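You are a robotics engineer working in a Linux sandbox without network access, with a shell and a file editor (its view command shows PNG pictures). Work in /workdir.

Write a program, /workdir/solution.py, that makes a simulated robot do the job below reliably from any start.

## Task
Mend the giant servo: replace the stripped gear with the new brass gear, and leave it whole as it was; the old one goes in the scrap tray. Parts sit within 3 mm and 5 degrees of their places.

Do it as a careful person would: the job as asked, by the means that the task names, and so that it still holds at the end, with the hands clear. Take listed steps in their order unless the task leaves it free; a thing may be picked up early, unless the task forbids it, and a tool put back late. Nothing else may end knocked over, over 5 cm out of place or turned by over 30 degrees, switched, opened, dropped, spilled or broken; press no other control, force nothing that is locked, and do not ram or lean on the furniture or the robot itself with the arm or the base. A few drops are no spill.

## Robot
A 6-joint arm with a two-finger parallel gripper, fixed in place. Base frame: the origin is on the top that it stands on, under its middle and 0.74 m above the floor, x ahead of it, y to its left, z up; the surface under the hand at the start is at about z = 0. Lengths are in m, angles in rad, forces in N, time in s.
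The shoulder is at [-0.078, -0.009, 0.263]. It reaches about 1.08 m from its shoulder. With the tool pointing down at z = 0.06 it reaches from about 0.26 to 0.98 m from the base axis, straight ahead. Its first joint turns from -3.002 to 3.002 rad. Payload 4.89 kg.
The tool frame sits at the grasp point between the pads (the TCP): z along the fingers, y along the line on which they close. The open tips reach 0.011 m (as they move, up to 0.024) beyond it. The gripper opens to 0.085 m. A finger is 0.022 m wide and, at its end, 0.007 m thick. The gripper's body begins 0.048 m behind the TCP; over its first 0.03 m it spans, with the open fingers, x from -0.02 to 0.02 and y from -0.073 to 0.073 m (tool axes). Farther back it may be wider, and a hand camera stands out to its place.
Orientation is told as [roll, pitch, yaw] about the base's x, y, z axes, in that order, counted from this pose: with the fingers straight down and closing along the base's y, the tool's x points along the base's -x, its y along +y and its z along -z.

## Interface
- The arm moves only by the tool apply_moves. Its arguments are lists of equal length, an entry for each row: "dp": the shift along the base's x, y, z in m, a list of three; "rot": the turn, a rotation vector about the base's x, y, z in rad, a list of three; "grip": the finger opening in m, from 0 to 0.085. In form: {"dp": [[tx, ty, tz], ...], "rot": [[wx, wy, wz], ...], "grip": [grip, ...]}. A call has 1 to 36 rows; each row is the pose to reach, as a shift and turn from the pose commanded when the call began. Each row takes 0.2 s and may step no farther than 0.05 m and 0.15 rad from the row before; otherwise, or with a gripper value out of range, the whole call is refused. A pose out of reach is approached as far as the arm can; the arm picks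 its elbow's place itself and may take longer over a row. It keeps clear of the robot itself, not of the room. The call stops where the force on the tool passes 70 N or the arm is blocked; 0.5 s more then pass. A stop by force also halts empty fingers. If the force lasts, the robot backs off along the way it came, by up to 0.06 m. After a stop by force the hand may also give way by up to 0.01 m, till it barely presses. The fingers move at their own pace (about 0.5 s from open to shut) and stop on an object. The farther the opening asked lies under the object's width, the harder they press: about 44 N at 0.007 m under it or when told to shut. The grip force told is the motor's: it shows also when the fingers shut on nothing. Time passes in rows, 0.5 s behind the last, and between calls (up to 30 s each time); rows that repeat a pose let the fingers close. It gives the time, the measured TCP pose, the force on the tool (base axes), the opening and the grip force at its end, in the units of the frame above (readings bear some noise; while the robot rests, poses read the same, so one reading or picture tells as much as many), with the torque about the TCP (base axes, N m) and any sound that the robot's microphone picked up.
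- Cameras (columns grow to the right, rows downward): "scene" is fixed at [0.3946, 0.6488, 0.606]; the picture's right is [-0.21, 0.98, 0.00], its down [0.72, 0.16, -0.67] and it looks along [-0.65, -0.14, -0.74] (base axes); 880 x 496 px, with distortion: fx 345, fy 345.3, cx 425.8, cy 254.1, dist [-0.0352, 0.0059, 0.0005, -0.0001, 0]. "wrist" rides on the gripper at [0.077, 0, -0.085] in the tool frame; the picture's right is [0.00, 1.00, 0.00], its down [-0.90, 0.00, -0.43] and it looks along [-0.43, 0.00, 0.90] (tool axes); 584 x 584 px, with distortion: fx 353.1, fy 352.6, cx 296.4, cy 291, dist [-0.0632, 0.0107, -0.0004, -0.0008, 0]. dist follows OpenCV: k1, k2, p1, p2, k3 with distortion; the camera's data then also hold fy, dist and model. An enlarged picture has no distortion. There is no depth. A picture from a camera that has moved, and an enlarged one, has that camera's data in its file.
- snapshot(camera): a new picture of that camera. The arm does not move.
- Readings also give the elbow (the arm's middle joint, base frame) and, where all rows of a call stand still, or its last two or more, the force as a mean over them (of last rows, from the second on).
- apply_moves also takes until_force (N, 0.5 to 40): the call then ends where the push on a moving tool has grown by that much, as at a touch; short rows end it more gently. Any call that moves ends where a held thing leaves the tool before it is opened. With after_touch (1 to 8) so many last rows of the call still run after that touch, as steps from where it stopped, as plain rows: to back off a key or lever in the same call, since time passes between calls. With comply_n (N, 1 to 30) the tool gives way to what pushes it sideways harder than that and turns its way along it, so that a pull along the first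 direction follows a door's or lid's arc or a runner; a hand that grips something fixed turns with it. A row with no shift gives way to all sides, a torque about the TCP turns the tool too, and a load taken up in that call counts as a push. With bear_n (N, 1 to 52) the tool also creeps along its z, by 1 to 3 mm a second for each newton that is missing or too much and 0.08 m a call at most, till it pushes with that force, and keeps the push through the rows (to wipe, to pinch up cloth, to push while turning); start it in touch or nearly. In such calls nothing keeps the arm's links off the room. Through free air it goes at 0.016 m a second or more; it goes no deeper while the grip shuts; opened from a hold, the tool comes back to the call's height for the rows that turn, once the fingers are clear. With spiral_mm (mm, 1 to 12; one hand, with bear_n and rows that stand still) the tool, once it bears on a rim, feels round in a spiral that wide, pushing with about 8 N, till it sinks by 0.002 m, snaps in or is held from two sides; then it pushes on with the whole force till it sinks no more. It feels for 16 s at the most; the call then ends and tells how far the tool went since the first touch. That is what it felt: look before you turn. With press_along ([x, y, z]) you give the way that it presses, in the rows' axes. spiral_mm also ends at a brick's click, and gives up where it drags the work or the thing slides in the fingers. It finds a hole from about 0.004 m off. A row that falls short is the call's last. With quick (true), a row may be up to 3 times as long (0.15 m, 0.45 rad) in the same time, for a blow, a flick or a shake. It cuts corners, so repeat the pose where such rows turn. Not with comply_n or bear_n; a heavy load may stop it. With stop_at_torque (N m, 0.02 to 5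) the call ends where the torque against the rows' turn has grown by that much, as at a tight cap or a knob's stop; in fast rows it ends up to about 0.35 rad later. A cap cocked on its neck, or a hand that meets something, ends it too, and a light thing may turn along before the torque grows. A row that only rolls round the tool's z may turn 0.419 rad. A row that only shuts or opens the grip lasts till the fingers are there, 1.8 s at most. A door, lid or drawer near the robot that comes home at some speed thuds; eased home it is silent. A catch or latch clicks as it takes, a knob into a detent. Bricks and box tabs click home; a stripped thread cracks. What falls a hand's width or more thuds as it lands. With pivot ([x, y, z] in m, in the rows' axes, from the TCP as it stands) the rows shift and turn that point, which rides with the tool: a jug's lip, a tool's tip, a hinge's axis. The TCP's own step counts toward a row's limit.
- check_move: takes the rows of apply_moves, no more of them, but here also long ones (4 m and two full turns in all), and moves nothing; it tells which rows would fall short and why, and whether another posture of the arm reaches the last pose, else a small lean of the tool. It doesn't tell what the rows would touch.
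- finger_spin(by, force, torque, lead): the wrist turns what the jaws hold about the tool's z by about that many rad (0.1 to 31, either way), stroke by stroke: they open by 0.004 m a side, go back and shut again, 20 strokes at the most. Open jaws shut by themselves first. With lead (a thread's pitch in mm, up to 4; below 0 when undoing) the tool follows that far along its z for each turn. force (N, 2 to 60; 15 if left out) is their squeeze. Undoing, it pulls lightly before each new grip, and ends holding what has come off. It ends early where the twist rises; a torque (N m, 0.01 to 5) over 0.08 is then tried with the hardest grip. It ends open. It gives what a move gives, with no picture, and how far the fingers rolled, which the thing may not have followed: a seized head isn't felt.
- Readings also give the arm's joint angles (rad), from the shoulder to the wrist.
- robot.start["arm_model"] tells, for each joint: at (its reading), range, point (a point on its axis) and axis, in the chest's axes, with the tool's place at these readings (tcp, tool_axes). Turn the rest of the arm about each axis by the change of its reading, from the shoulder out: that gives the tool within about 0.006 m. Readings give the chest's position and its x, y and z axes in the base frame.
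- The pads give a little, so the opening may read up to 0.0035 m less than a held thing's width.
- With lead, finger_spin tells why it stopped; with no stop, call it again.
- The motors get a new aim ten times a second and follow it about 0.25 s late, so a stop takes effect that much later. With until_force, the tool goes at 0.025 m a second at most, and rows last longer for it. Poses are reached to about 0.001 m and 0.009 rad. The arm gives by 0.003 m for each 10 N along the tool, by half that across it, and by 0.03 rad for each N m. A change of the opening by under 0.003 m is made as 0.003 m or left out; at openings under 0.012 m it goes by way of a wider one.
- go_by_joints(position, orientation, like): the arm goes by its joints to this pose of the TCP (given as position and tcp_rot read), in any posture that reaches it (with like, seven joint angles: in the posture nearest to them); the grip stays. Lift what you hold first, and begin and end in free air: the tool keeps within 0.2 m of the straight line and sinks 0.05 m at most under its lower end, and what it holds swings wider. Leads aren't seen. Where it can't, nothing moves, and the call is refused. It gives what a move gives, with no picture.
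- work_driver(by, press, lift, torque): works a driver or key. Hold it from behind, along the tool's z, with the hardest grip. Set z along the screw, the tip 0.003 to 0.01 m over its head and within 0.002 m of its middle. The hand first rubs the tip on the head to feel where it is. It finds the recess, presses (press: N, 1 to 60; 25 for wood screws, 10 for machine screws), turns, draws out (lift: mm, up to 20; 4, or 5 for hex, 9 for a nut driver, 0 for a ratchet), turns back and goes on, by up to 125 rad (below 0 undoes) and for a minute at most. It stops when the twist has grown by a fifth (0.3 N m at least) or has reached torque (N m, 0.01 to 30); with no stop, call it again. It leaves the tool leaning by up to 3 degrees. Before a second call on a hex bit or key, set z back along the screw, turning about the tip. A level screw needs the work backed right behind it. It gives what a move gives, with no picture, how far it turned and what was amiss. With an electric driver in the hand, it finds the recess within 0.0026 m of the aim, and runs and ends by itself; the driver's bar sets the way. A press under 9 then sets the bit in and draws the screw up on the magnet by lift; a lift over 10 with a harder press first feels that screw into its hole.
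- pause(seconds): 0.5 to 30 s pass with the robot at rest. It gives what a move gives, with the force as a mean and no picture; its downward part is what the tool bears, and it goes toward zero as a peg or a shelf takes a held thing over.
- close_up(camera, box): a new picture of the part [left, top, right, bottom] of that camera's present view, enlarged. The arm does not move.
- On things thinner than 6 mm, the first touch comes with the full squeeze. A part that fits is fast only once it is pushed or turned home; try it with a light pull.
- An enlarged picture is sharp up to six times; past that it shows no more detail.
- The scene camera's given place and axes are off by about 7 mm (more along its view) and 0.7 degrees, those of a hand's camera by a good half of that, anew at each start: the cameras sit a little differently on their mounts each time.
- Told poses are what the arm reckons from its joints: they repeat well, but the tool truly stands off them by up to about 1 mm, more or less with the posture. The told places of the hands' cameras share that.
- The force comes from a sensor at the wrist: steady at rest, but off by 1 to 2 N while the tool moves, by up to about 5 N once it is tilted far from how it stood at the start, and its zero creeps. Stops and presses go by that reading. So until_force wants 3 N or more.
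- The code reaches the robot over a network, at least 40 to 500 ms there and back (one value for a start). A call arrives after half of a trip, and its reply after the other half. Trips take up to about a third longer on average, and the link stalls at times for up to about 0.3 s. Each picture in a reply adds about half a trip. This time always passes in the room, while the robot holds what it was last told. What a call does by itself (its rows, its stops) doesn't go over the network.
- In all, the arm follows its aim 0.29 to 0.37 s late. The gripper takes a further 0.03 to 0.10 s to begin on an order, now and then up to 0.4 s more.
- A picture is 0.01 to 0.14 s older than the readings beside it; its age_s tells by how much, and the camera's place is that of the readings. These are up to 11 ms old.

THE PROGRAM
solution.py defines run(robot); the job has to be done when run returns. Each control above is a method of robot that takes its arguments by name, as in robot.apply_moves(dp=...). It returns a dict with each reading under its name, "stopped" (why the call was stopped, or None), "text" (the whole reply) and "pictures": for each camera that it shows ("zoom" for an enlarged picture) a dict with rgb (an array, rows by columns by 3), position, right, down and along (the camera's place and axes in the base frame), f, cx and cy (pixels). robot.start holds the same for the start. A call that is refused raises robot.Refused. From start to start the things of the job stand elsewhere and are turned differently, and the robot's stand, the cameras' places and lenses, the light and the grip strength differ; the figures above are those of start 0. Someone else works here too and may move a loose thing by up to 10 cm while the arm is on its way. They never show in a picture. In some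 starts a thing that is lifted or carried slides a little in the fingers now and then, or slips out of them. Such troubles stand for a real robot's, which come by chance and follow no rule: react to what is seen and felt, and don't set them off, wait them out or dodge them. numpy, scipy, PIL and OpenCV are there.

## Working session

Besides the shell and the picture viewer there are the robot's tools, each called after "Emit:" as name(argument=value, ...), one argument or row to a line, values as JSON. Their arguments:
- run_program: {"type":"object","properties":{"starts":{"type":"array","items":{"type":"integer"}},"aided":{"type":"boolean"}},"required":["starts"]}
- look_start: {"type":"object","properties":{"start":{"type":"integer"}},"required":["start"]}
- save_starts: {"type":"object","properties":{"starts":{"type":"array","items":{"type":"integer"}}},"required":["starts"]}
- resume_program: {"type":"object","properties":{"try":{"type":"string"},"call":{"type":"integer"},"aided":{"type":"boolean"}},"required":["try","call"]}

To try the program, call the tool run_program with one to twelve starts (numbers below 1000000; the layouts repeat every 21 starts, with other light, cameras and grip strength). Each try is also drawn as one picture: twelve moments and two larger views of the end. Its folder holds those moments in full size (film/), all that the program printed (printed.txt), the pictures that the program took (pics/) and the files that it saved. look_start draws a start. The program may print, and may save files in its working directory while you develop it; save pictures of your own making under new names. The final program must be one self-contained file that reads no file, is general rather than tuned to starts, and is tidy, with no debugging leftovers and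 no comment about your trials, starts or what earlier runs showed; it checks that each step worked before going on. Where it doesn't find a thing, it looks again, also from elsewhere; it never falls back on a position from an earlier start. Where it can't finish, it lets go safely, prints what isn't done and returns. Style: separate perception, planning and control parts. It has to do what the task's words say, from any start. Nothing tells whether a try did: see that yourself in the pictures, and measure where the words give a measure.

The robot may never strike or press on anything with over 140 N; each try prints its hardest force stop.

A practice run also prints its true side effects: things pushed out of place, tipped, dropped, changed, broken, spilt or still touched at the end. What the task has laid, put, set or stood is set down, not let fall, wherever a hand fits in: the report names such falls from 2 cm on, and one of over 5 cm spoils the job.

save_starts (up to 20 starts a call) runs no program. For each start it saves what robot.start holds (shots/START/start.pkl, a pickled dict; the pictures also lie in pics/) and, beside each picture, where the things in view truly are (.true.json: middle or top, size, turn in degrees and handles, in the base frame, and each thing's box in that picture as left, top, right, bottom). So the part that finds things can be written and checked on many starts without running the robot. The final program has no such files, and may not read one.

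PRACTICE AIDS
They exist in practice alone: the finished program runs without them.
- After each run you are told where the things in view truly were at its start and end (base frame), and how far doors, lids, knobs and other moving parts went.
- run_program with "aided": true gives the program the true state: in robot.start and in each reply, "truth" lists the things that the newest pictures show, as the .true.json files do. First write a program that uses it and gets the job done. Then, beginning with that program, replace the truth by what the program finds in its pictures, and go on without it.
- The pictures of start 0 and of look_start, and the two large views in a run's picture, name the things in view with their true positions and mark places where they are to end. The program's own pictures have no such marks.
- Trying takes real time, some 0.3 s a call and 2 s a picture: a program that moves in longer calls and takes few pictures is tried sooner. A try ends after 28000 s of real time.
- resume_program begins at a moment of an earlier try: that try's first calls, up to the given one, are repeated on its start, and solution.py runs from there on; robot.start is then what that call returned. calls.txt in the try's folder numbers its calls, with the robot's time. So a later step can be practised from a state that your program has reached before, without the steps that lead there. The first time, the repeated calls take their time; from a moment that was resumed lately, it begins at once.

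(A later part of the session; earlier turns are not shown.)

View /workdir/pics/a.png

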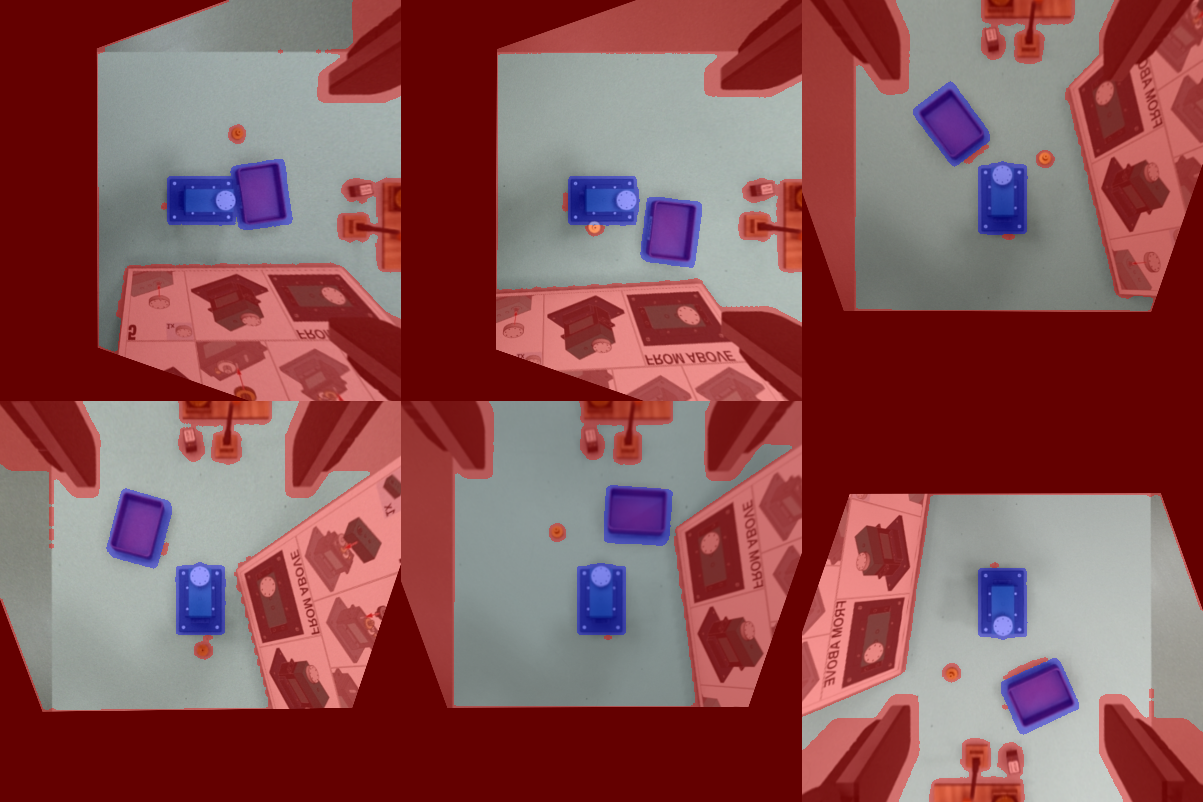

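```bash
cd /workdir/dev; ls; ls src; cat build.sh; wc -l src/*; cat src/1_geo.py src/2_shape.py src/3_models.py
```

```text
build.sh
cal.pkl
cal2.pkl
e1.py
e2.py
e3.py
e4.py
e5.py
g1.py
g2.py
g3.py
g4.py
g5.py
g6.py
g7.py
lib0.py
mont.py
sol.py
src
t1.py
util.py
vis.py
1_geo.py
2_shape.py
3_models.py
4_view.py
5_detect.py
#!/bin/bash
# build.sh [harness]
cd /workdir/dev
python3 - "$@" <<'PY'
import glob,sys
s='\n\n'.join(open(f).read() for f in sorted(glob.glob('src/*.py')))
open('sol.py','w').write(s)
if len(sys.argv)>1:
    if sys.argv[1]!='clean': s+='\n\n'+''.join(open(f).read() for f in sys.argv[1:])
    open('../solution.py','w').write(s)
PY
   68 src/1_geo.py
  114 src/2_shape.py
  137 src/3_models.py
  143 src/4_view.py
  179 src/5_detect.py
  641 total
"""Mends the giant servo: swaps the stripped gear for the brass one and puts the old one in the scrap tray.

Models      the shapes of the servo, its parts, the tray and the hand
Perception  fits those shapes to the edges in the pictures and maps the free table
Planning    picks grips, parking spots and ways that the arm reaches and that touch nothing
Control     moves the arm and works the cameras
Job         takes the servo apart, swaps the gear and puts it together, checking each step
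"""
from dataclasses import dataclass

import cv2
import numpy as np
from scipy.optimize import least_squares
from scipy.spatial.transform import Rotation

MM = 0.001
DEG = np.pi / 180
UP = np.array([0.0, 0.0, 1.0])


# ======================================================================= Geometry

def turn(vector):
    return Rotation.from_rotvec(vector).as_matrix()


def turn_z(angle):
    return turn(UP * angle)


def unit(vector):
    return vector / np.maximum(np.linalg.norm(vector, axis=-1, keepdims=True), 1e-12)


def wrap(angle, period=2 * np.pi):
    return (angle + period / 2) % period - period / 2


class Pose:
    """A rigid placement: position p and rotation matrix R."""

    def __init__(self, p=(0, 0, 0), R=None):
        self.p = np.array(p, float)
        self.R = np.eye(3) if R is None else np.array(R, float)

    def __matmul__(self, other):
        return Pose(self(other.p), self.R @ other.R)

    def __call__(self, points):
        return np.asarray(points, float) @ self.R.T + self.p

    def inverse(self):
        return Pose(-self.p @ self.R, self.R.T)

    def shifted(self, shift):
        return Pose(self.p + shift, self.R)

    def nudged(self, step):
        """Shifted by step[:3] and turned about its origin by step[3:], in its own axes."""
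        return self @ Pose(step[:3], turn(step[3:]))

    @property
    def yaw(self):
        return np.arctan2(self.R[1, 0] - self.R[0, 1], self.R[0, 0] + self.R[1, 1])

    @property
    def tilt(self):
        return np.arccos(np.clip(self.R[2, 2], -1, 1))
# ======================================================================= Models

class Shape:
    """Edges to be matched to a picture and solids that hide them. Sizes are given in mm."""

    def __init__(self, pitch=1.0):
        self.pitch = pitch
        self.points, self.tangents, self.faces = np.zeros((3, 0, 3))
        self.boxes, self.cylinders, self.outlined = [], [], []

    def _add(self, points, tangents, face):
        self.points = np.vstack([self.points, points * MM])
        self.tangents = np.vstack([self.tangents, unit(np.broadcast_to(tangents, points.shape))])
        self.faces = np.vstack([self.faces, np.tile(UP * face, (len(points), 1))])

    def line(self, a, b, face=0):
        a, b = np.array(a, float), np.array(b, float)
        count = max(1, round(np.linalg.norm(b - a) / self.pitch))
        self._add(a + np.outer((np.arange(count) + 0.5) / count, b - a), b - a, face)

    def circle(self, radius, z, at=(0, 0), face=0, count=12):
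        count = max(count, round(2 * np.pi * radius / self.pitch))
        angle = np.arange(count) * 2 * np.pi / count
        cos, sin, zero = np.cos(angle), np.sin(angle), np.zeros(count)
        self._add(np.c_[at[0] + radius * cos, at[1] + radius * sin, zero + z], np.c_[-sin, cos, zero], face)

    def rectangle(self, length, width, z, at=(0, 0), corner=0.0):
        x, y = length / 2, width / 2
        for s in (-1, 1):
            self.line((at[0] - x + corner, at[1] + s * y, z), (at[0] + x - corner, at[1] + s * y, z))
            self.line((at[0] + s * x, at[1] - y + corner, z), (at[0] + s * x, at[1] + y - corner, z))

    def block(self, length, width, low, high, at=(0, 0), edges=True):
        self.boxes.append((np.array([at[0] - length / 2, at[1] - width / 2, low]) * MM,
                           np.array([at[0] + length / 2, at[1] + width / 2, high]) * MM))
        if edges:
            self.rectangle(length, width, low, at)
            self.rectangle(length, width, high, at)
            for x in (at[0] - length / 2, at[0] + length / 2):
                for y in (at[1] - width / 2, at[1] + width / 2):
                    self.line((x, y, low), (x, y, high))

    def rod(self, radius, low, high, at=(0, 0), rims=(), outline=False):
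        self.cylinders.append(np.array([*at, radius, low, high]) * MM)
        if outline:
            self.outlined.append(self.cylinders[-1])
        for z in rims:
            self.circle(radius, z, at)

    def teeth(self, count, tip, root, low, high, faces):
        """A spur gear, with the outline of its upper (1) and lower (-1) face."""
        self.rod((tip + root) / 2, low, high)
        step = 2 * np.pi / count
        profile = [(0.0, root), (0.16, tip), (0.44, tip), (0.6, root), (1.0, root)]
        for face in faces:
            for tooth in range(count):
                corners = [(r * np.cos((tooth + a) * step), r * np.sin((tooth + a) * step),
                            high if face > 0 else low) for a, r in profile]
                for a, b in zip(corners, corners[1:]):
                    self.line(a, b, face)

    def distance(self, points):
        """How far each point, in the shape's frame, lies outside the solids."""
        gaps = [np.abs(points - (low + high) / 2) - (high - low) / 2 for low, high in self.boxes]
        gaps += [np.c_[np.linalg.norm(points[:, :2] - (x, y), axis=1) - radius,
                       np.abs(points[:, 2] - (low + high) / 2) - (high - low) / 2]
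                 for x, y, radius, low, high in self.cylinders]
        return np.min([np.linalg.norm(np.maximum(g, 0), axis=1) + np.minimum(g.max(1), 0) for g in gaps], 0)

    def skins(self, spacing):
        """For each solid, points on its surface about so far apart."""
        def steps(low, high):
            return np.linspace(low, high, int((high - low) / spacing) + 2)

        for low, high in self.boxes:
            grid = np.stack(np.meshgrid(*map(steps, low, high)), -1).reshape(-1, 3)
            yield grid[((grid == low) | (grid == high)).any(1)]
        for x, y, radius, low, high in self.cylinders:
            angle, z = (a.ravel() for a in np.meshgrid(np.arange(16) * np.pi / 8, steps(low, high)))
            yield np.c_[x + radius * np.cos(angle), y + radius * np.sin(angle), z]

    def hides(self, points, eye, skin=0.15 * MM):
        """Which of the points lie behind a solid, seen from the eye; all in the shape's frame."""
        ray = eye - points
        ray[np.abs(ray) < 1e-9] = 1e-9
        hidden = np.zeros(len(points), bool)
        for low, high in self.boxes:
            a, b = (low + skin - points) / ray, (high - skin - points) / ray
            hidden |= np.maximum(np.minimum(a, b).max(1), 0) < np.minimum(np.maximum(a, b).min(1), 1)
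        flat = (ray[:, :2] ** 2).sum(1)
        for x, y, radius, low, high in self.cylinders:
            offset = points[:, :2] - (x, y)
            middle = -(offset * ray[:, :2]).sum(1) / flat
            half = np.sqrt(np.maximum(middle ** 2 - ((offset ** 2).sum(1) - (radius - skin) ** 2) / flat, 0))
            a, b = (low + skin - points[:, 2]) / ray[:, 2], (high - skin - points[:, 2]) / ray[:, 2]
            enter = np.maximum(np.maximum(middle - half, np.minimum(a, b)), 0)
            hidden |= enter < np.minimum(np.minimum(middle + half, np.maximum(a, b)), 1)
        return hidden

    def edges(self, eye):
        """Points and tangents of the edges that show from the eye, in the shape's frame."""
        facing = (unit(eye - self.points) * self.faces).sum(1) >= 0.15 * np.abs(self.faces[:, 2])
        points, tangents = [self.points[facing]], [self.tangents[facing]]
        for x, y, radius, low, high in self.outlined:
            toward = eye[:2] - (x, y)
            if np.linalg.norm(toward) > 2 * radius:
                z = np.arange(low + self.pitch * MM / 2, high, self.pitch * MM)
                for side in (-1, 1):
                    angle = np.arctan2(toward[1], toward[0]) + side * np.arccos(radius / np.linalg.norm(toward))
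                    points.append(np.c_[0 * z + x + radius * np.cos(angle), 0 * z + y + radius * np.sin(angle), z])
                    tangents.append(np.tile(UP, (len(z), 1)))
        points, tangents = np.vstack(points), np.vstack(tangents)
        shows = ~self.hides(points, eye)
        return points[shows], tangents[shows]
def case_shape():
    """The servo's case on its plate. The origin is on the table, x points toward the output shaft."""
    shape = Shape(1.2)
    shape.block(122, 82, 0, 8.5, edges=False)
    shape.block(64, 60, 8, 24.5, edges=False)
    shape.block(80, 38, 8, 52, edges=False)
    shape.block(99, 34, 40, 44, edges=False)
    shape.block(76, 34, 50, 54.5, edges=False)
    shape.rod(11.6, 52, 56, (-11, 0))
    shape.rod(5, 56, 61, (-11, 0))
    shape.rod(1.5, 52, 65, (-11, 0))
    shape.rod(1.5, 52, 70, (5, 0))
    shape.rod(2.2, 52, 60, (23, 0))
    shape.rectangle(122.1, 82.7, 9.0, corner=3)
    for x in (-1, 1):
        for y in (-1, 1):
            shape.circle(3.12, 9.75, (52.9 * x, 33 * y), count=32)
            shape.circle(2.16, 25.55, (20 * x, 24.6 * y), count=24)
    return shape


def add_cover(shape, z=0.0):
    shape.block(80, 38, z, z + 22)
    shape.circle(8.45, z + 22.55, (23, 0), face=1)
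    shape.circle(5.0, z + 22.55, (23, 0), face=1)
    return shape


def add_horn(shape, x=0.0, z=0.0):
    shape.rod(16, z + 3.6, z + 10.5, (x, 0), rims=(z + 3.6, z + 10.5), outline=True)
    shape.rod(15.4, z + 10, z + 11.1, (x, 0))
    shape.rod(6, z, z + 3.6, (x, 0), rims=(z,))
    for angle in np.arange(8) * np.pi / 4:
        shape.circle(0.95, z + 11.1, (x + 12 * np.cos(angle), 12 * np.sin(angle)), face=1)
    return shape


def gear_shape(toothed):
    shape = Shape(0.9 if toothed else 0.6)
    if toothed:
        shape.teeth(30, 12.17, 10.98, 0, 4, faces=(-1, 1))
        shape.teeth(13, 5.67, 4.48, 4, 12.5, faces=(1,))
    else:
        shape.rod(11.6, 0, 4, rims=(0, 4), outline=True)
        shape.rod(5.1, 4, 12.5, rims=(12.5,), outline=True)
    shape.circle(1.8, 12.5, face=1, count=24)
    shape.circle(1.8, 0, face=-1, count=24)
    return shape


def output_shape(toothed):
    shape = Shape(0.9 if toothed else 0.6)
    if toothed:
        shape.teeth(34, 13.66, 12.46, 10.4, 15.4, faces=(-1, 1))
        shape.teeth(15, 3.33, 3.0, 23.2, 29.45, faces=(1,))
    else:
        shape.rod(13.1, 10.4, 15.4, rims=(10.4, 15.4), outline=True)
        shape.rod(3.2, 23.2, 29.45, rims=(29.45,), outline=True)
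    shape.rod(4.08, 15.4, 23.2, rims=(23.2,), outline=True)
    shape.rod(5.5, 0, 10.4, rims=(0,), outline=True)
    return shape


def tray_shape():
    shape = Shape(3.0)
    shape.block(110, 80, 0, 4, edges=False)
    for side in (-1, 1):
        shape.block(5, 80, 0, 22, (side * 52.5, 0), edges=False)
        shape.block(110, 5, 0, 22, (0, side * 37.5), edges=False)
    shape.rectangle(110, 80, 21, corner=9)
    return shape


def tip_reach(gap):
    """How far the fingertips lie beyond the TCP at an opening; they swing on links."""
    return np.sqrt(0.0572 ** 2 - (gap / 2 - 0.0055) ** 2) - 0.0329


def hand_shape(gap):
    """The gripper, its camera and the wrist in the tool frame."""
    shape, half, tip = Shape(), gap / 2 / MM, tip_reach(gap) / MM
    for side in (-1, 1):
        shape.block(22, 7.5, tip - 38, tip, (0, side * (half + 3.75)), edges=False)
        shape.block(27, 14, tip - 40, tip - 18, (0, side * (half + 14)), edges=False)
        shape.block(39, 30, -50, tip - 40, (0, side * (half + 14)), edges=False)
    shape.block(40, 2 * max(half + 31, 58), -78, -48, edges=False)
    return shape


def wrist_shape():
    shape = Shape()
    shape.rod(45, -170, -78)
    shape.block(40, 40, -125, -78, (84, 0), edges=False)
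    shape.block(30, 40, -150, -105, (-55, 0), edges=False)
    shape.rod(62, -300, -170)
    return shape


@dataclass(eq=False)
class Part:
    """A loose part. Its origin is in the middle of its foot and z is its axis; lengths are in m."""
    name: str
    shape: Shape
    plain: Shape         # the shape without teeth, for a first rough match
    radius: float
    height: float
    period: float        # the smallest turn after which it fits as before
    seat: Pose           # its place in the servo
    engages: float       # how far it comes up before it is free of the servo
    width: float         # the opening at which the fingers hold it
    band: tuple          # between which heights they hold it
    tips: float          # the height that the fingertips go down to
    snaps: bool = False
    colour: str = ""

    @property
    def round(self):
        return self.period < np.pi


def gear(name, colour):
    return Part(name, gear_shape(True), gear_shape(False), 0.0122, 0.0125, 12 * DEG, Pose((0.005, 0, 0.0564)),
                0.014, 0.0097, (0.004, 0.0125), 0.0055, colour=colour)


CASE = case_shape()
WHOLE_SERVO = add_horn(add_cover(case_shape(), 52), 23, 75.05)
TRAY = tray_shape()
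WRIST = wrist_shape()
HORN = Part("horn disc", add_horn(Shape(0.8)), add_horn(Shape(0.8)), 0.016, 0.0111, 45 * DEG,
            Pose((0.023, 0, 0.07505)), 0.007, 0.032, (0.0036, 0.0105), 0.002, snaps=True)
COVER = Part("gear cover", add_cover(Shape(1.0)), add_cover(Shape(1.5)), 0.0443, 0.0226, 360 * DEG,
             Pose((0, 0, 0.052)), 0.030, 0.0378, (0.0, 0.022), 0.006, snaps=True, colour="teal")
OUTPUT_GEAR = Part("output gear", output_shape(True), output_shape(False), 0.0137, 0.0295, 360 / 34 * DEG,
                   Pose((0.023, 0, 0.052)), 0.009, 0.0254, (0.0104, 0.0154), 0.0075)
OLD_GEAR = gear("stripped gear", "")
NEW_GEAR = gear("brass gear", "brass")
```

```bash
cd /workdir/dev; cat src/4_view.py src/5_detect.py
```

```text
# ======================================================================= Perception

class View:
    """An undistorted picture and the pose of the camera that took it."""

    def __init__(self, picture):
        self.f, self.centre = picture["f"], np.array([picture["cx"], picture["cy"]])
        rgb = np.ascontiguousarray(picture["rgb"])
        if picture.get("dist") is not None:
            lens = np.array([[self.f, 0, self.centre[0]], [0, picture.get("fy", self.f), self.centre[1]], [0, 0, 1]])
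            ideal = lens.copy()
            ideal[1, 1] = self.f
            rgb = cv2.undistort(rgb, lens, np.array(picture["dist"], float), None, ideal)
        self.rgb = rgb.astype(np.float32)
        self.size = np.array(rgb.shape[1::-1])
        axes = np.array([picture["right"], picture["down"], picture["along"]]).T
        self.told = Pose(picture["position"], Rotation.from_matrix(axes).as_matrix())
        self.pose = self.told
        self.tool = None
        self.covers = []
        self._gradients, self._fields = {}, {}

    def project(self, points, pose=None):
        local = (pose or self.pose).inverse()(points)
        return local[..., :2] / np.maximum(local[..., 2:], 1e-3) * self.f + self.centre

    def rays(self, pixels):
        flat = (np.asarray(pixels, float) - self.centre) / self.f
        return np.concatenate([flat, np.ones_like(flat[..., :1])], -1) @ self.pose.R.T

    def at_height(self, pixels, z):
        rays = self.rays(pixels)
        return self.pose.p + rays * (z - self.pose.p[2]) / np.minimum(rays[..., 2:], -1e-3)

    def scale(self, point):
        """Pixels to the metre at a point."""
        return self.f / max(self.pose.inverse()(point)[2], 1e-3)

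    def contains(self, pixels, margin=0):
        return ((pixels >= margin) & (pixels <= self.size - 1 - margin)).all(-1)

    def gradients(self, blur):
        """Gradients of the logarithm of each colour, scaled to the height of the step that makes them."""
        if blur not in self._gradients:
            smooth = np.log(cv2.GaussianBlur(self.rgb, (0, 0), 0.6) + 40)
            smooth = cv2.GaussianBlur(smooth, (0, 0), blur) * float(np.hypot(blur, 1.0) * 2.5 / 8)
            self._gradients[blur] = cv2.Sobel(smooth, cv2.CV_32F, 1, 0), cv2.Sobel(smooth, cv2.CV_32F, 0, 1)
        return self._gradients[blur]

    def directions(self, blur):
        """Edge direction at each pixel as a doubled angle, with a length near 1 on a clear edge."""
        if blur not in self._fields:
            gx, gy = self.gradients(blur)
            xx, yy, xy = (gx * gx).mean(2), (gy * gy).mean(2), (gx * gy).mean(2)
            level = xx + yy + 0.04 ** 2 + 0.15 * cv2.GaussianBlur(xx + yy, (0, 0), 2.5 * blur)
            self._fields[blur] = np.dstack([xx - yy, 2 * xy]) / level[..., None]
        return self._fields[blur]


def sample(image, pixels):
    pixels = np.asarray(pixels, np.float32)
    return cv2.remap(image, pixels[..., 0], pixels[..., 1], cv2.INTER_LINEAR)


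def outline(view, shape, pose, covers=()):
    """The edge points of a placed shape that show in a view, with their pixels and normals there."""
    points, tangents = shape.edges(pose.inverse()(view.pose.p))
    world = pose(points)
    pixels = view.project(world)
    along = view.project(pose(points + tangents * 1e-4)) - pixels
    shows = view.contains(pixels, 4) & (np.linalg.norm(along, axis=1) > 0.25e-4 * view.scale(pose.p))
    for cover, where in [*view.covers, *covers]:
        back = where.inverse()
        shows &= ~cover.hides(back(world), back(view.pose.p), skin=-0.4 * MM)
    return points[shows], pixels[shows], unit(along[shows])[:, ::-1] * (1, -1)


def find_edges(view, pixels, normals, reach, blur):
    """For each pixel, the offset along its normal to the likeliest edge, and how clear that is (0 to 1)."""
    offsets = np.arange(-np.ceil(reach) - 1, np.ceil(reach) + 1.1, 0.5)
    spots = pixels[:, None] + offsets[:, None] * normals[:, None]
    gx, gy = (sample(g, spots) for g in view.gradients(blur))
    nx, ny = normals[:, 0, None, None], normals[:, 1, None, None]
    across = np.sqrt(((gx * nx + gy * ny) ** 2).mean(2))
    aligned = across ** 2 / ((gx ** 2 + gy ** 2).mean(2) + 1e-9)
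    left, middle, right = across[:, :-2], across[:, 1:-1], across[:, 2:]
    clear = ((middle >= left) & (middle > right)) * aligned[:, 1:-1] ** 3 * middle ** 2 / (middle ** 2 + 0.04 ** 2)
    best = np.argmax(clear * middle ** 0.3 * np.exp(-(offsets[1:-1] / reach) ** 2), 1)
    pick = np.arange(len(pixels)), best
    bend = np.minimum(left[pick] - 2 * middle[pick] + right[pick], -1e-9)
    return offsets[1:-1][best] + np.clip(0.25 * (left[pick] - right[pick]) / bend, -0.25, 0.25), clear[pick]


def adjust(scene, spread, reaches, blur=1.2):
    """Fits parameters to the pictures' edges.

    scene(x) lists (view, camera pose, shape, pose, covers) for the parameters x, spread is how far each
    of them is expected to be from 0, and reaches is how far to look for an edge in each round, in pixels.
    Returns the parameters and, for each item of the scene, the share of its edges that were met.
    """
    spread = np.asarray(spread, float)
    x = np.zeros(len(spread))
    for reach in reaches:
        found = []
        for view, camera, shape, pose, covers in scene(x * spread):
            view.pose = camera
            points, pixels, normals = outline(view, shape, pose, covers)
            offset, clear = find_edges(view, pixels, normals, reach, blur) if len(points) else np.zeros((2, 0))
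            found.append((points, pixels + offset[:, None] * normals, normals, clear))

        def misses(x):
            return [((view.project(pose(points), camera) - goals) * normals).sum(1)
                    for (view, camera, _, pose, _), (points, goals, normals, _) in zip(scene(x * spread), found)]

        clear = np.concatenate([item[3] for item in found])
        start = np.concatenate(misses(x))
        slope = np.array([np.concatenate(misses(x + 1e-3 * e)) - start for e in np.eye(len(x))]).T * 1e3
        step = np.zeros(len(x))
        for _ in range(6):
            weight = clear / (1 + ((start + slope @ step) / max(0.4 * reach, 1.0)) ** 2) ** 2
            step = -np.linalg.solve(slope.T * weight @ slope + np.eye(len(x)), slope.T @ (weight * start) + x)
        x = x + step
    met = [float(np.sum(item[3] * np.exp(-(miss / 1.6) ** 4)) / max(len(miss), 20)) for item, miss in zip(found, misses(x))]
    return x * spread, met


def best_shift(view, shape, pose, radius, blur, covers=()):
    """The shift in pixels, within a radius, that best lays a placed shape on the picture, and its score."""
    _, pixels, normals = outline(view, shape, pose, covers)
    if len(pixels) < 20:
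        return np.zeros(2), 0.0
    stride = max(1, int(blur))
    field = view.directions(blur)[::stride, ::stride]
    cells, reach = np.rint(pixels / stride).astype(int), int(radius / stride) + 1
    low, high = cells.min(0), cells.max(0)
    stencil = np.zeros((*(high - low + 1)[::-1], 2), np.float32)
    np.add.at(stencil, tuple((cells - low).T[::-1]),
              np.c_[normals[:, 0] ** 2 - normals[:, 1] ** 2, 2 * normals[:, 0] * normals[:, 1]])
    field = cv2.copyMakeBorder(field, *[reach + 1] * 4, cv2.BORDER_CONSTANT)
    window = field[low[1] + 1:high[1] + 2 * reach + 2, low[0] + 1:high[0] + 2 * reach + 2]
    scores = cv2.matchTemplate(window, stencil, cv2.TM_CCORR) / len(pixels)
    _, score, _, place = cv2.minMaxLoc(scores)
    return (np.array(place) - reach) * float(stride), score
def match(view, shape, guesses, radius, blur, covers=()):
    """Slides each guess sideways to where it fits best; (score, pose) pairs, the best first."""
    matches = []
    for pose in guesses:
        scale = view.scale(pose.p)
        shift, score = best_shift(view, shape, pose, radius * scale, max(1, round(blur * scale)), covers)
        anchor = pose(shape.points.mean(0))
        matches.append((score, pose.shifted(view.at_height(view.project(anchor) + shift, anchor[2]) - anchor)))
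    return sorted(matches, key=lambda item: -item[0])


def refine(views, shape, pose, spread, reach, covers=(), axes=np.eye(3)):
    """Fits a pose to the edges within reach. spread is for shifts along and turns about the given axes."""
    def moved(x):
        return Pose(pose.p + axes @ x[:3], turn(axes @ x[3:]) @ pose.R)

    pixels = reach * views[0].scale(pose.p)
    x, met = adjust(lambda x: [(view, view.pose, shape, moved(x), covers) for view in views], spread,
                    [max(2.0, pixels * share) for share in (1, 0.8, 0.6, 0.45, 0.3, 0.2, 0.2)])
    return float(np.mean(met)), moved(x)


def spins(part, pose):
    """The turns about its axis that a part has to be tried in to meet its teeth, holes or corners."""
    angles = np.arange(-4, 5) if not part.round else np.arange(0, 45 if part.snaps else 360, 2.6)
    return [pose @ Pose(R=turn_z(angle * DEG)) for angle in angles]


def find_part(view, part, guesses, radius, spread, covers=(), axes=np.eye(3), keep=2):
    """The share of its edges met and the pose of a part that lies within a radius of one of the guesses."""
    coarse = 0.5 * MM if part.round else 1.2 * MM
    results = []
    for _, pose in match(view, part.plain, guesses, radius, coarse, covers)[:keep]:
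        pose = match(view, part.plain, [pose], 3 * MM, coarse, covers)[0][1]
        pose = match(view, part.shape, spins(part, pose), 1.6 * MM, 0.35 * coarse, covers)[0][1]
        met, pose = refine([view], part.shape, pose, spread, 2 * coarse, covers, axes)
        results.append((met, pose))
    return max(results, key=lambda item: item[0])


def colour_mask(rgb, colour):
    r, g, b = np.moveaxis(cv2.GaussianBlur(rgb, (0, 0), 0.8) + 8, -1, 0)
    if colour == "teal":
        return (g > 1.35 * r) & (b > 1.15 * r) & (g > 0.9 * b) & (b > 0.7 * g) & (g > 35)
    if colour == "red":
        return (r > 1.45 * g) & (r > 1.45 * b) & (g < 1.35 * b) & (r > 50)
    return (g > 1.35 * b) & (r > 1.35 * b) & (r > 0.95 * g) & (r < 1.6 * g) & (g > 40)


def blobs(mask, smallest):
    """(area, middle) of the mask's blobs in pixels, the largest first."""
    _, _, stats, middles = cv2.connectedComponentsWithStats(mask.astype(np.uint8))
    found = [(area, middle) for area, middle in zip(stats[1:, cv2.CC_STAT_AREA], middles[1:]) if area >= smallest]
    return sorted(found, key=lambda item: -item[0])


def silhouette(view, bodies, margin=0):
    """The pixels that the bodies cover."""
    mask = np.zeros(view.size[::-1], np.uint8)
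    for shape, pose in bodies:
        for skin in shape.skins(1.0):
            corners = np.clip(view.project(pose(skin)), -1e4, 1e4)
            cv2.fillConvexPoly(mask, cv2.convexHull(np.rint(corners).astype(np.int32)), 1)
    return cv2.dilate(mask, disc(margin)) > 0


def disc(radius):
    return cv2.getStructuringElement(cv2.MORPH_ELLIPSE, (2 * int(radius) + 1,) * 2)


def find_servo(view, pixel):
    """The match score and the rough pose of a whole servo whose cover shows at a pixel."""
    guesses = [Pose(view.at_height(pixel, z + 0.07) - 0.07 * UP, turn_z(yaw * DEG))
               for z in (-0.09, -0.06, -0.03, 0.0, 0.03) for yaw in range(0, 360, 9)]
    score, pose = match(view, WHOLE_SERVO, guesses, 0.035, 1.8 * MM)[0]
    met, pose = refine([view], WHOLE_SERVO, pose, (0.02, 0.02, 0.02, 1e-4, 1e-4, 0.1), 5 * MM)
    return met, pose


def true_camera(view, mount, lean):
    """The camera's pose, given its error on the mount and the error of the tool's tilt."""
    camera = view.told @ mount
    return Pose(view.tool.p + lean @ (camera.p - view.tool.p), lean @ camera.R)


def calibrate(views, servo):
    """Finds the camera's error on its mount, the error of the tool's tilt and the servo's pose, all at once."""
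    spread = np.array([0.004, 0.004, 0.007, 0.008, 0.008, 0.008, 0.004, 0.004, 0.01, 0.01, 0.02, 0.03])

    def unpack(x):
        return Pose().nudged(x[:6]), turn((x[6], x[7], 0)), Pose(servo.p + x[8:11], turn_z(x[11]) @ servo.R)

    def scene(x):
        mount, lean, pose = unpack(x)
        return [(view, true_camera(view, mount, lean), WHOLE_SERVO, pose, ()) for view in views]

    marks, seen = WHOLE_SERVO.points[::25], []
    for view in views:
        guesses = [servo.shifted(unit(view.pose.p - servo.p) * depth) for depth in (-0.012, 0, 0.012)]
        pose = match(view, WHOLE_SERVO, guesses, 0.025, 1.0 * MM)[0][1]
        pose = refine([view], WHOLE_SERVO, pose, (0.01, 0.01, 0.01, 0.01, 0.01, 0.05), 3 * MM)[1]
        seen.append(view.project(pose(marks)))

    def misses(x):
        return np.concatenate([x] + [(view.project(pose(marks), camera) - pixels).ravel() for
                                     (view, camera, _, pose, _), pixels in zip(scene(x * spread), seen)])

    rough = least_squares(misses, np.zeros(len(spread)), loss="soft_l1").x * spread
    x, met = adjust(lambda x: scene(rough + x), spread, (6, 4, 3, 2, 2, 2))
    return (*unpack(rough + x), min(met))


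def find_tray(view, table, covers=()):
    """The share of its edges met and the pose of the red tray, or None where nothing like it shows."""
    results = []
    for area, middle in blobs(colour_mask(view.rgb, "red"), 100)[:4]:
        spot = view.at_height(middle, table + 0.012)
        if not 0.002 < area / view.scale(spot) ** 2 < 0.016:
            continue
        guesses = [Pose((*spot[:2], table), turn_z(yaw * DEG)) for yaw in range(0, 180, 5)]
        pose = match(view, TRAY, guesses, 0.04, 2 * MM, covers)[0][1]
        results.append(refine([view], TRAY, pose, (0.01, 0.01, 1e-4, 1e-4, 1e-4, 0.1), 3 * MM, covers))
    return max(results, key=lambda item: item[0], default=(0.0, None))


class TableMap:
    """What is bare table around the servo, and how high the unknown things on it may be."""
    CELL, HALF = 0.002, 200
    STEEPEST, TALLEST = 2.2, 0.28

    def __init__(self, servo):
        self.origin = servo.p - (self.CELL * self.HALF, self.CELL * self.HALF, 0)
        steps = np.arange(2 * self.HALF + 1) * self.CELL
        self.points = self.origin + np.stack(np.meshgrid(steps, steps, [0.0]), -1)[:, :, 0]
        self.near = np.linalg.norm(self.points - servo.p, axis=-1) < 0.13
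        self.bare = np.zeros(self.near.shape, bool)
        self.explained = np.zeros(self.near.shape, bool)
        self.heights = np.zeros(self.near.shape, np.float32)

    def update(self, view, known):
        """Reads a wide view. Bare table is smooth, of one tint, and joined to what lies round the servo."""
        pixels = view.project(self.points)
        gx, gy = view.gradients(1)
        rough = sample(np.sqrt((gx ** 2 + gy ** 2).mean(2)), pixels)
        colour = sample(np.log(cv2.GaussianBlur(view.rgb, (0, 0), 1.2) + 20), pixels)
        seen = view.contains(pixels, 3) & (sample(silhouette(view, view.covers, 8).astype(np.uint8), pixels) == 0)
        explained = seen & (sample(silhouette(view, known, 5).astype(np.uint8), pixels) > 0)
        open_table = seen & ~explained
        usual = open_table & self.near if (open_table & self.near).sum() > 1000 else open_table
        colour -= np.median(colour[usual], 0)
        shade = colour.mean(2)
        tint = np.linalg.norm(colour - shade[..., None], axis=2)
        bare = open_table & (rough < max(0.05, 3.5 * np.median(rough[usual]))) & (tint < 0.09) & (np.abs(shade) < 0.6)
        _, labels, stats, _ = cv2.connectedComponentsWithStats((~bare).astype(np.uint8))
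        bare |= (stats[:, cv2.CC_STAT_AREA] < 30)[labels]
        bare = cv2.morphologyEx(bare.astype(np.uint8), cv2.MORPH_OPEN, disc(2))
        _, labels = cv2.connectedComponents(bare | explained)
        bare = (bare > 0) & (labels == np.bincount(labels[usual & (bare > 0)], minlength=1).argmax())
        self.bare = np.where(seen, bare, self.bare)
        self.explained = np.where(seen, explained, self.explained)
        self._estimate_heights()

    def explain(self, view, body):
        self.explained |= sample(silhouette(view, [body], 5).astype(np.uint8), view.project(self.points)) > 0
        self._estimate_heights()

    def _estimate_heights(self):
        unknown = cv2.morphologyEx((~self.bare & ~self.explained).astype(np.uint8), cv2.MORPH_OPEN, disc(2))
        depth = cv2.distanceTransform(unknown, cv2.DIST_L2, 5) * self.CELL
        self.unknown = unknown > 0
        self.heights = np.minimum(0.012 * unknown + self.STEEPEST * depth, self.TALLEST).astype(np.float32)

    def cells(self, points):
        index = np.clip(np.rint((points[..., :2] - self.origin[:2]) / self.CELL).astype(int), 0, 2 * self.HALF)
        return index[..., 1], index[..., 0]

    def things(self):
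        """(area, middle) of the unknown things that stand alone."""
        return [(area * self.CELL ** 2, self.origin + (*middle * self.CELL, 0)) for area, middle in blobs(self.unknown, 30)]
```

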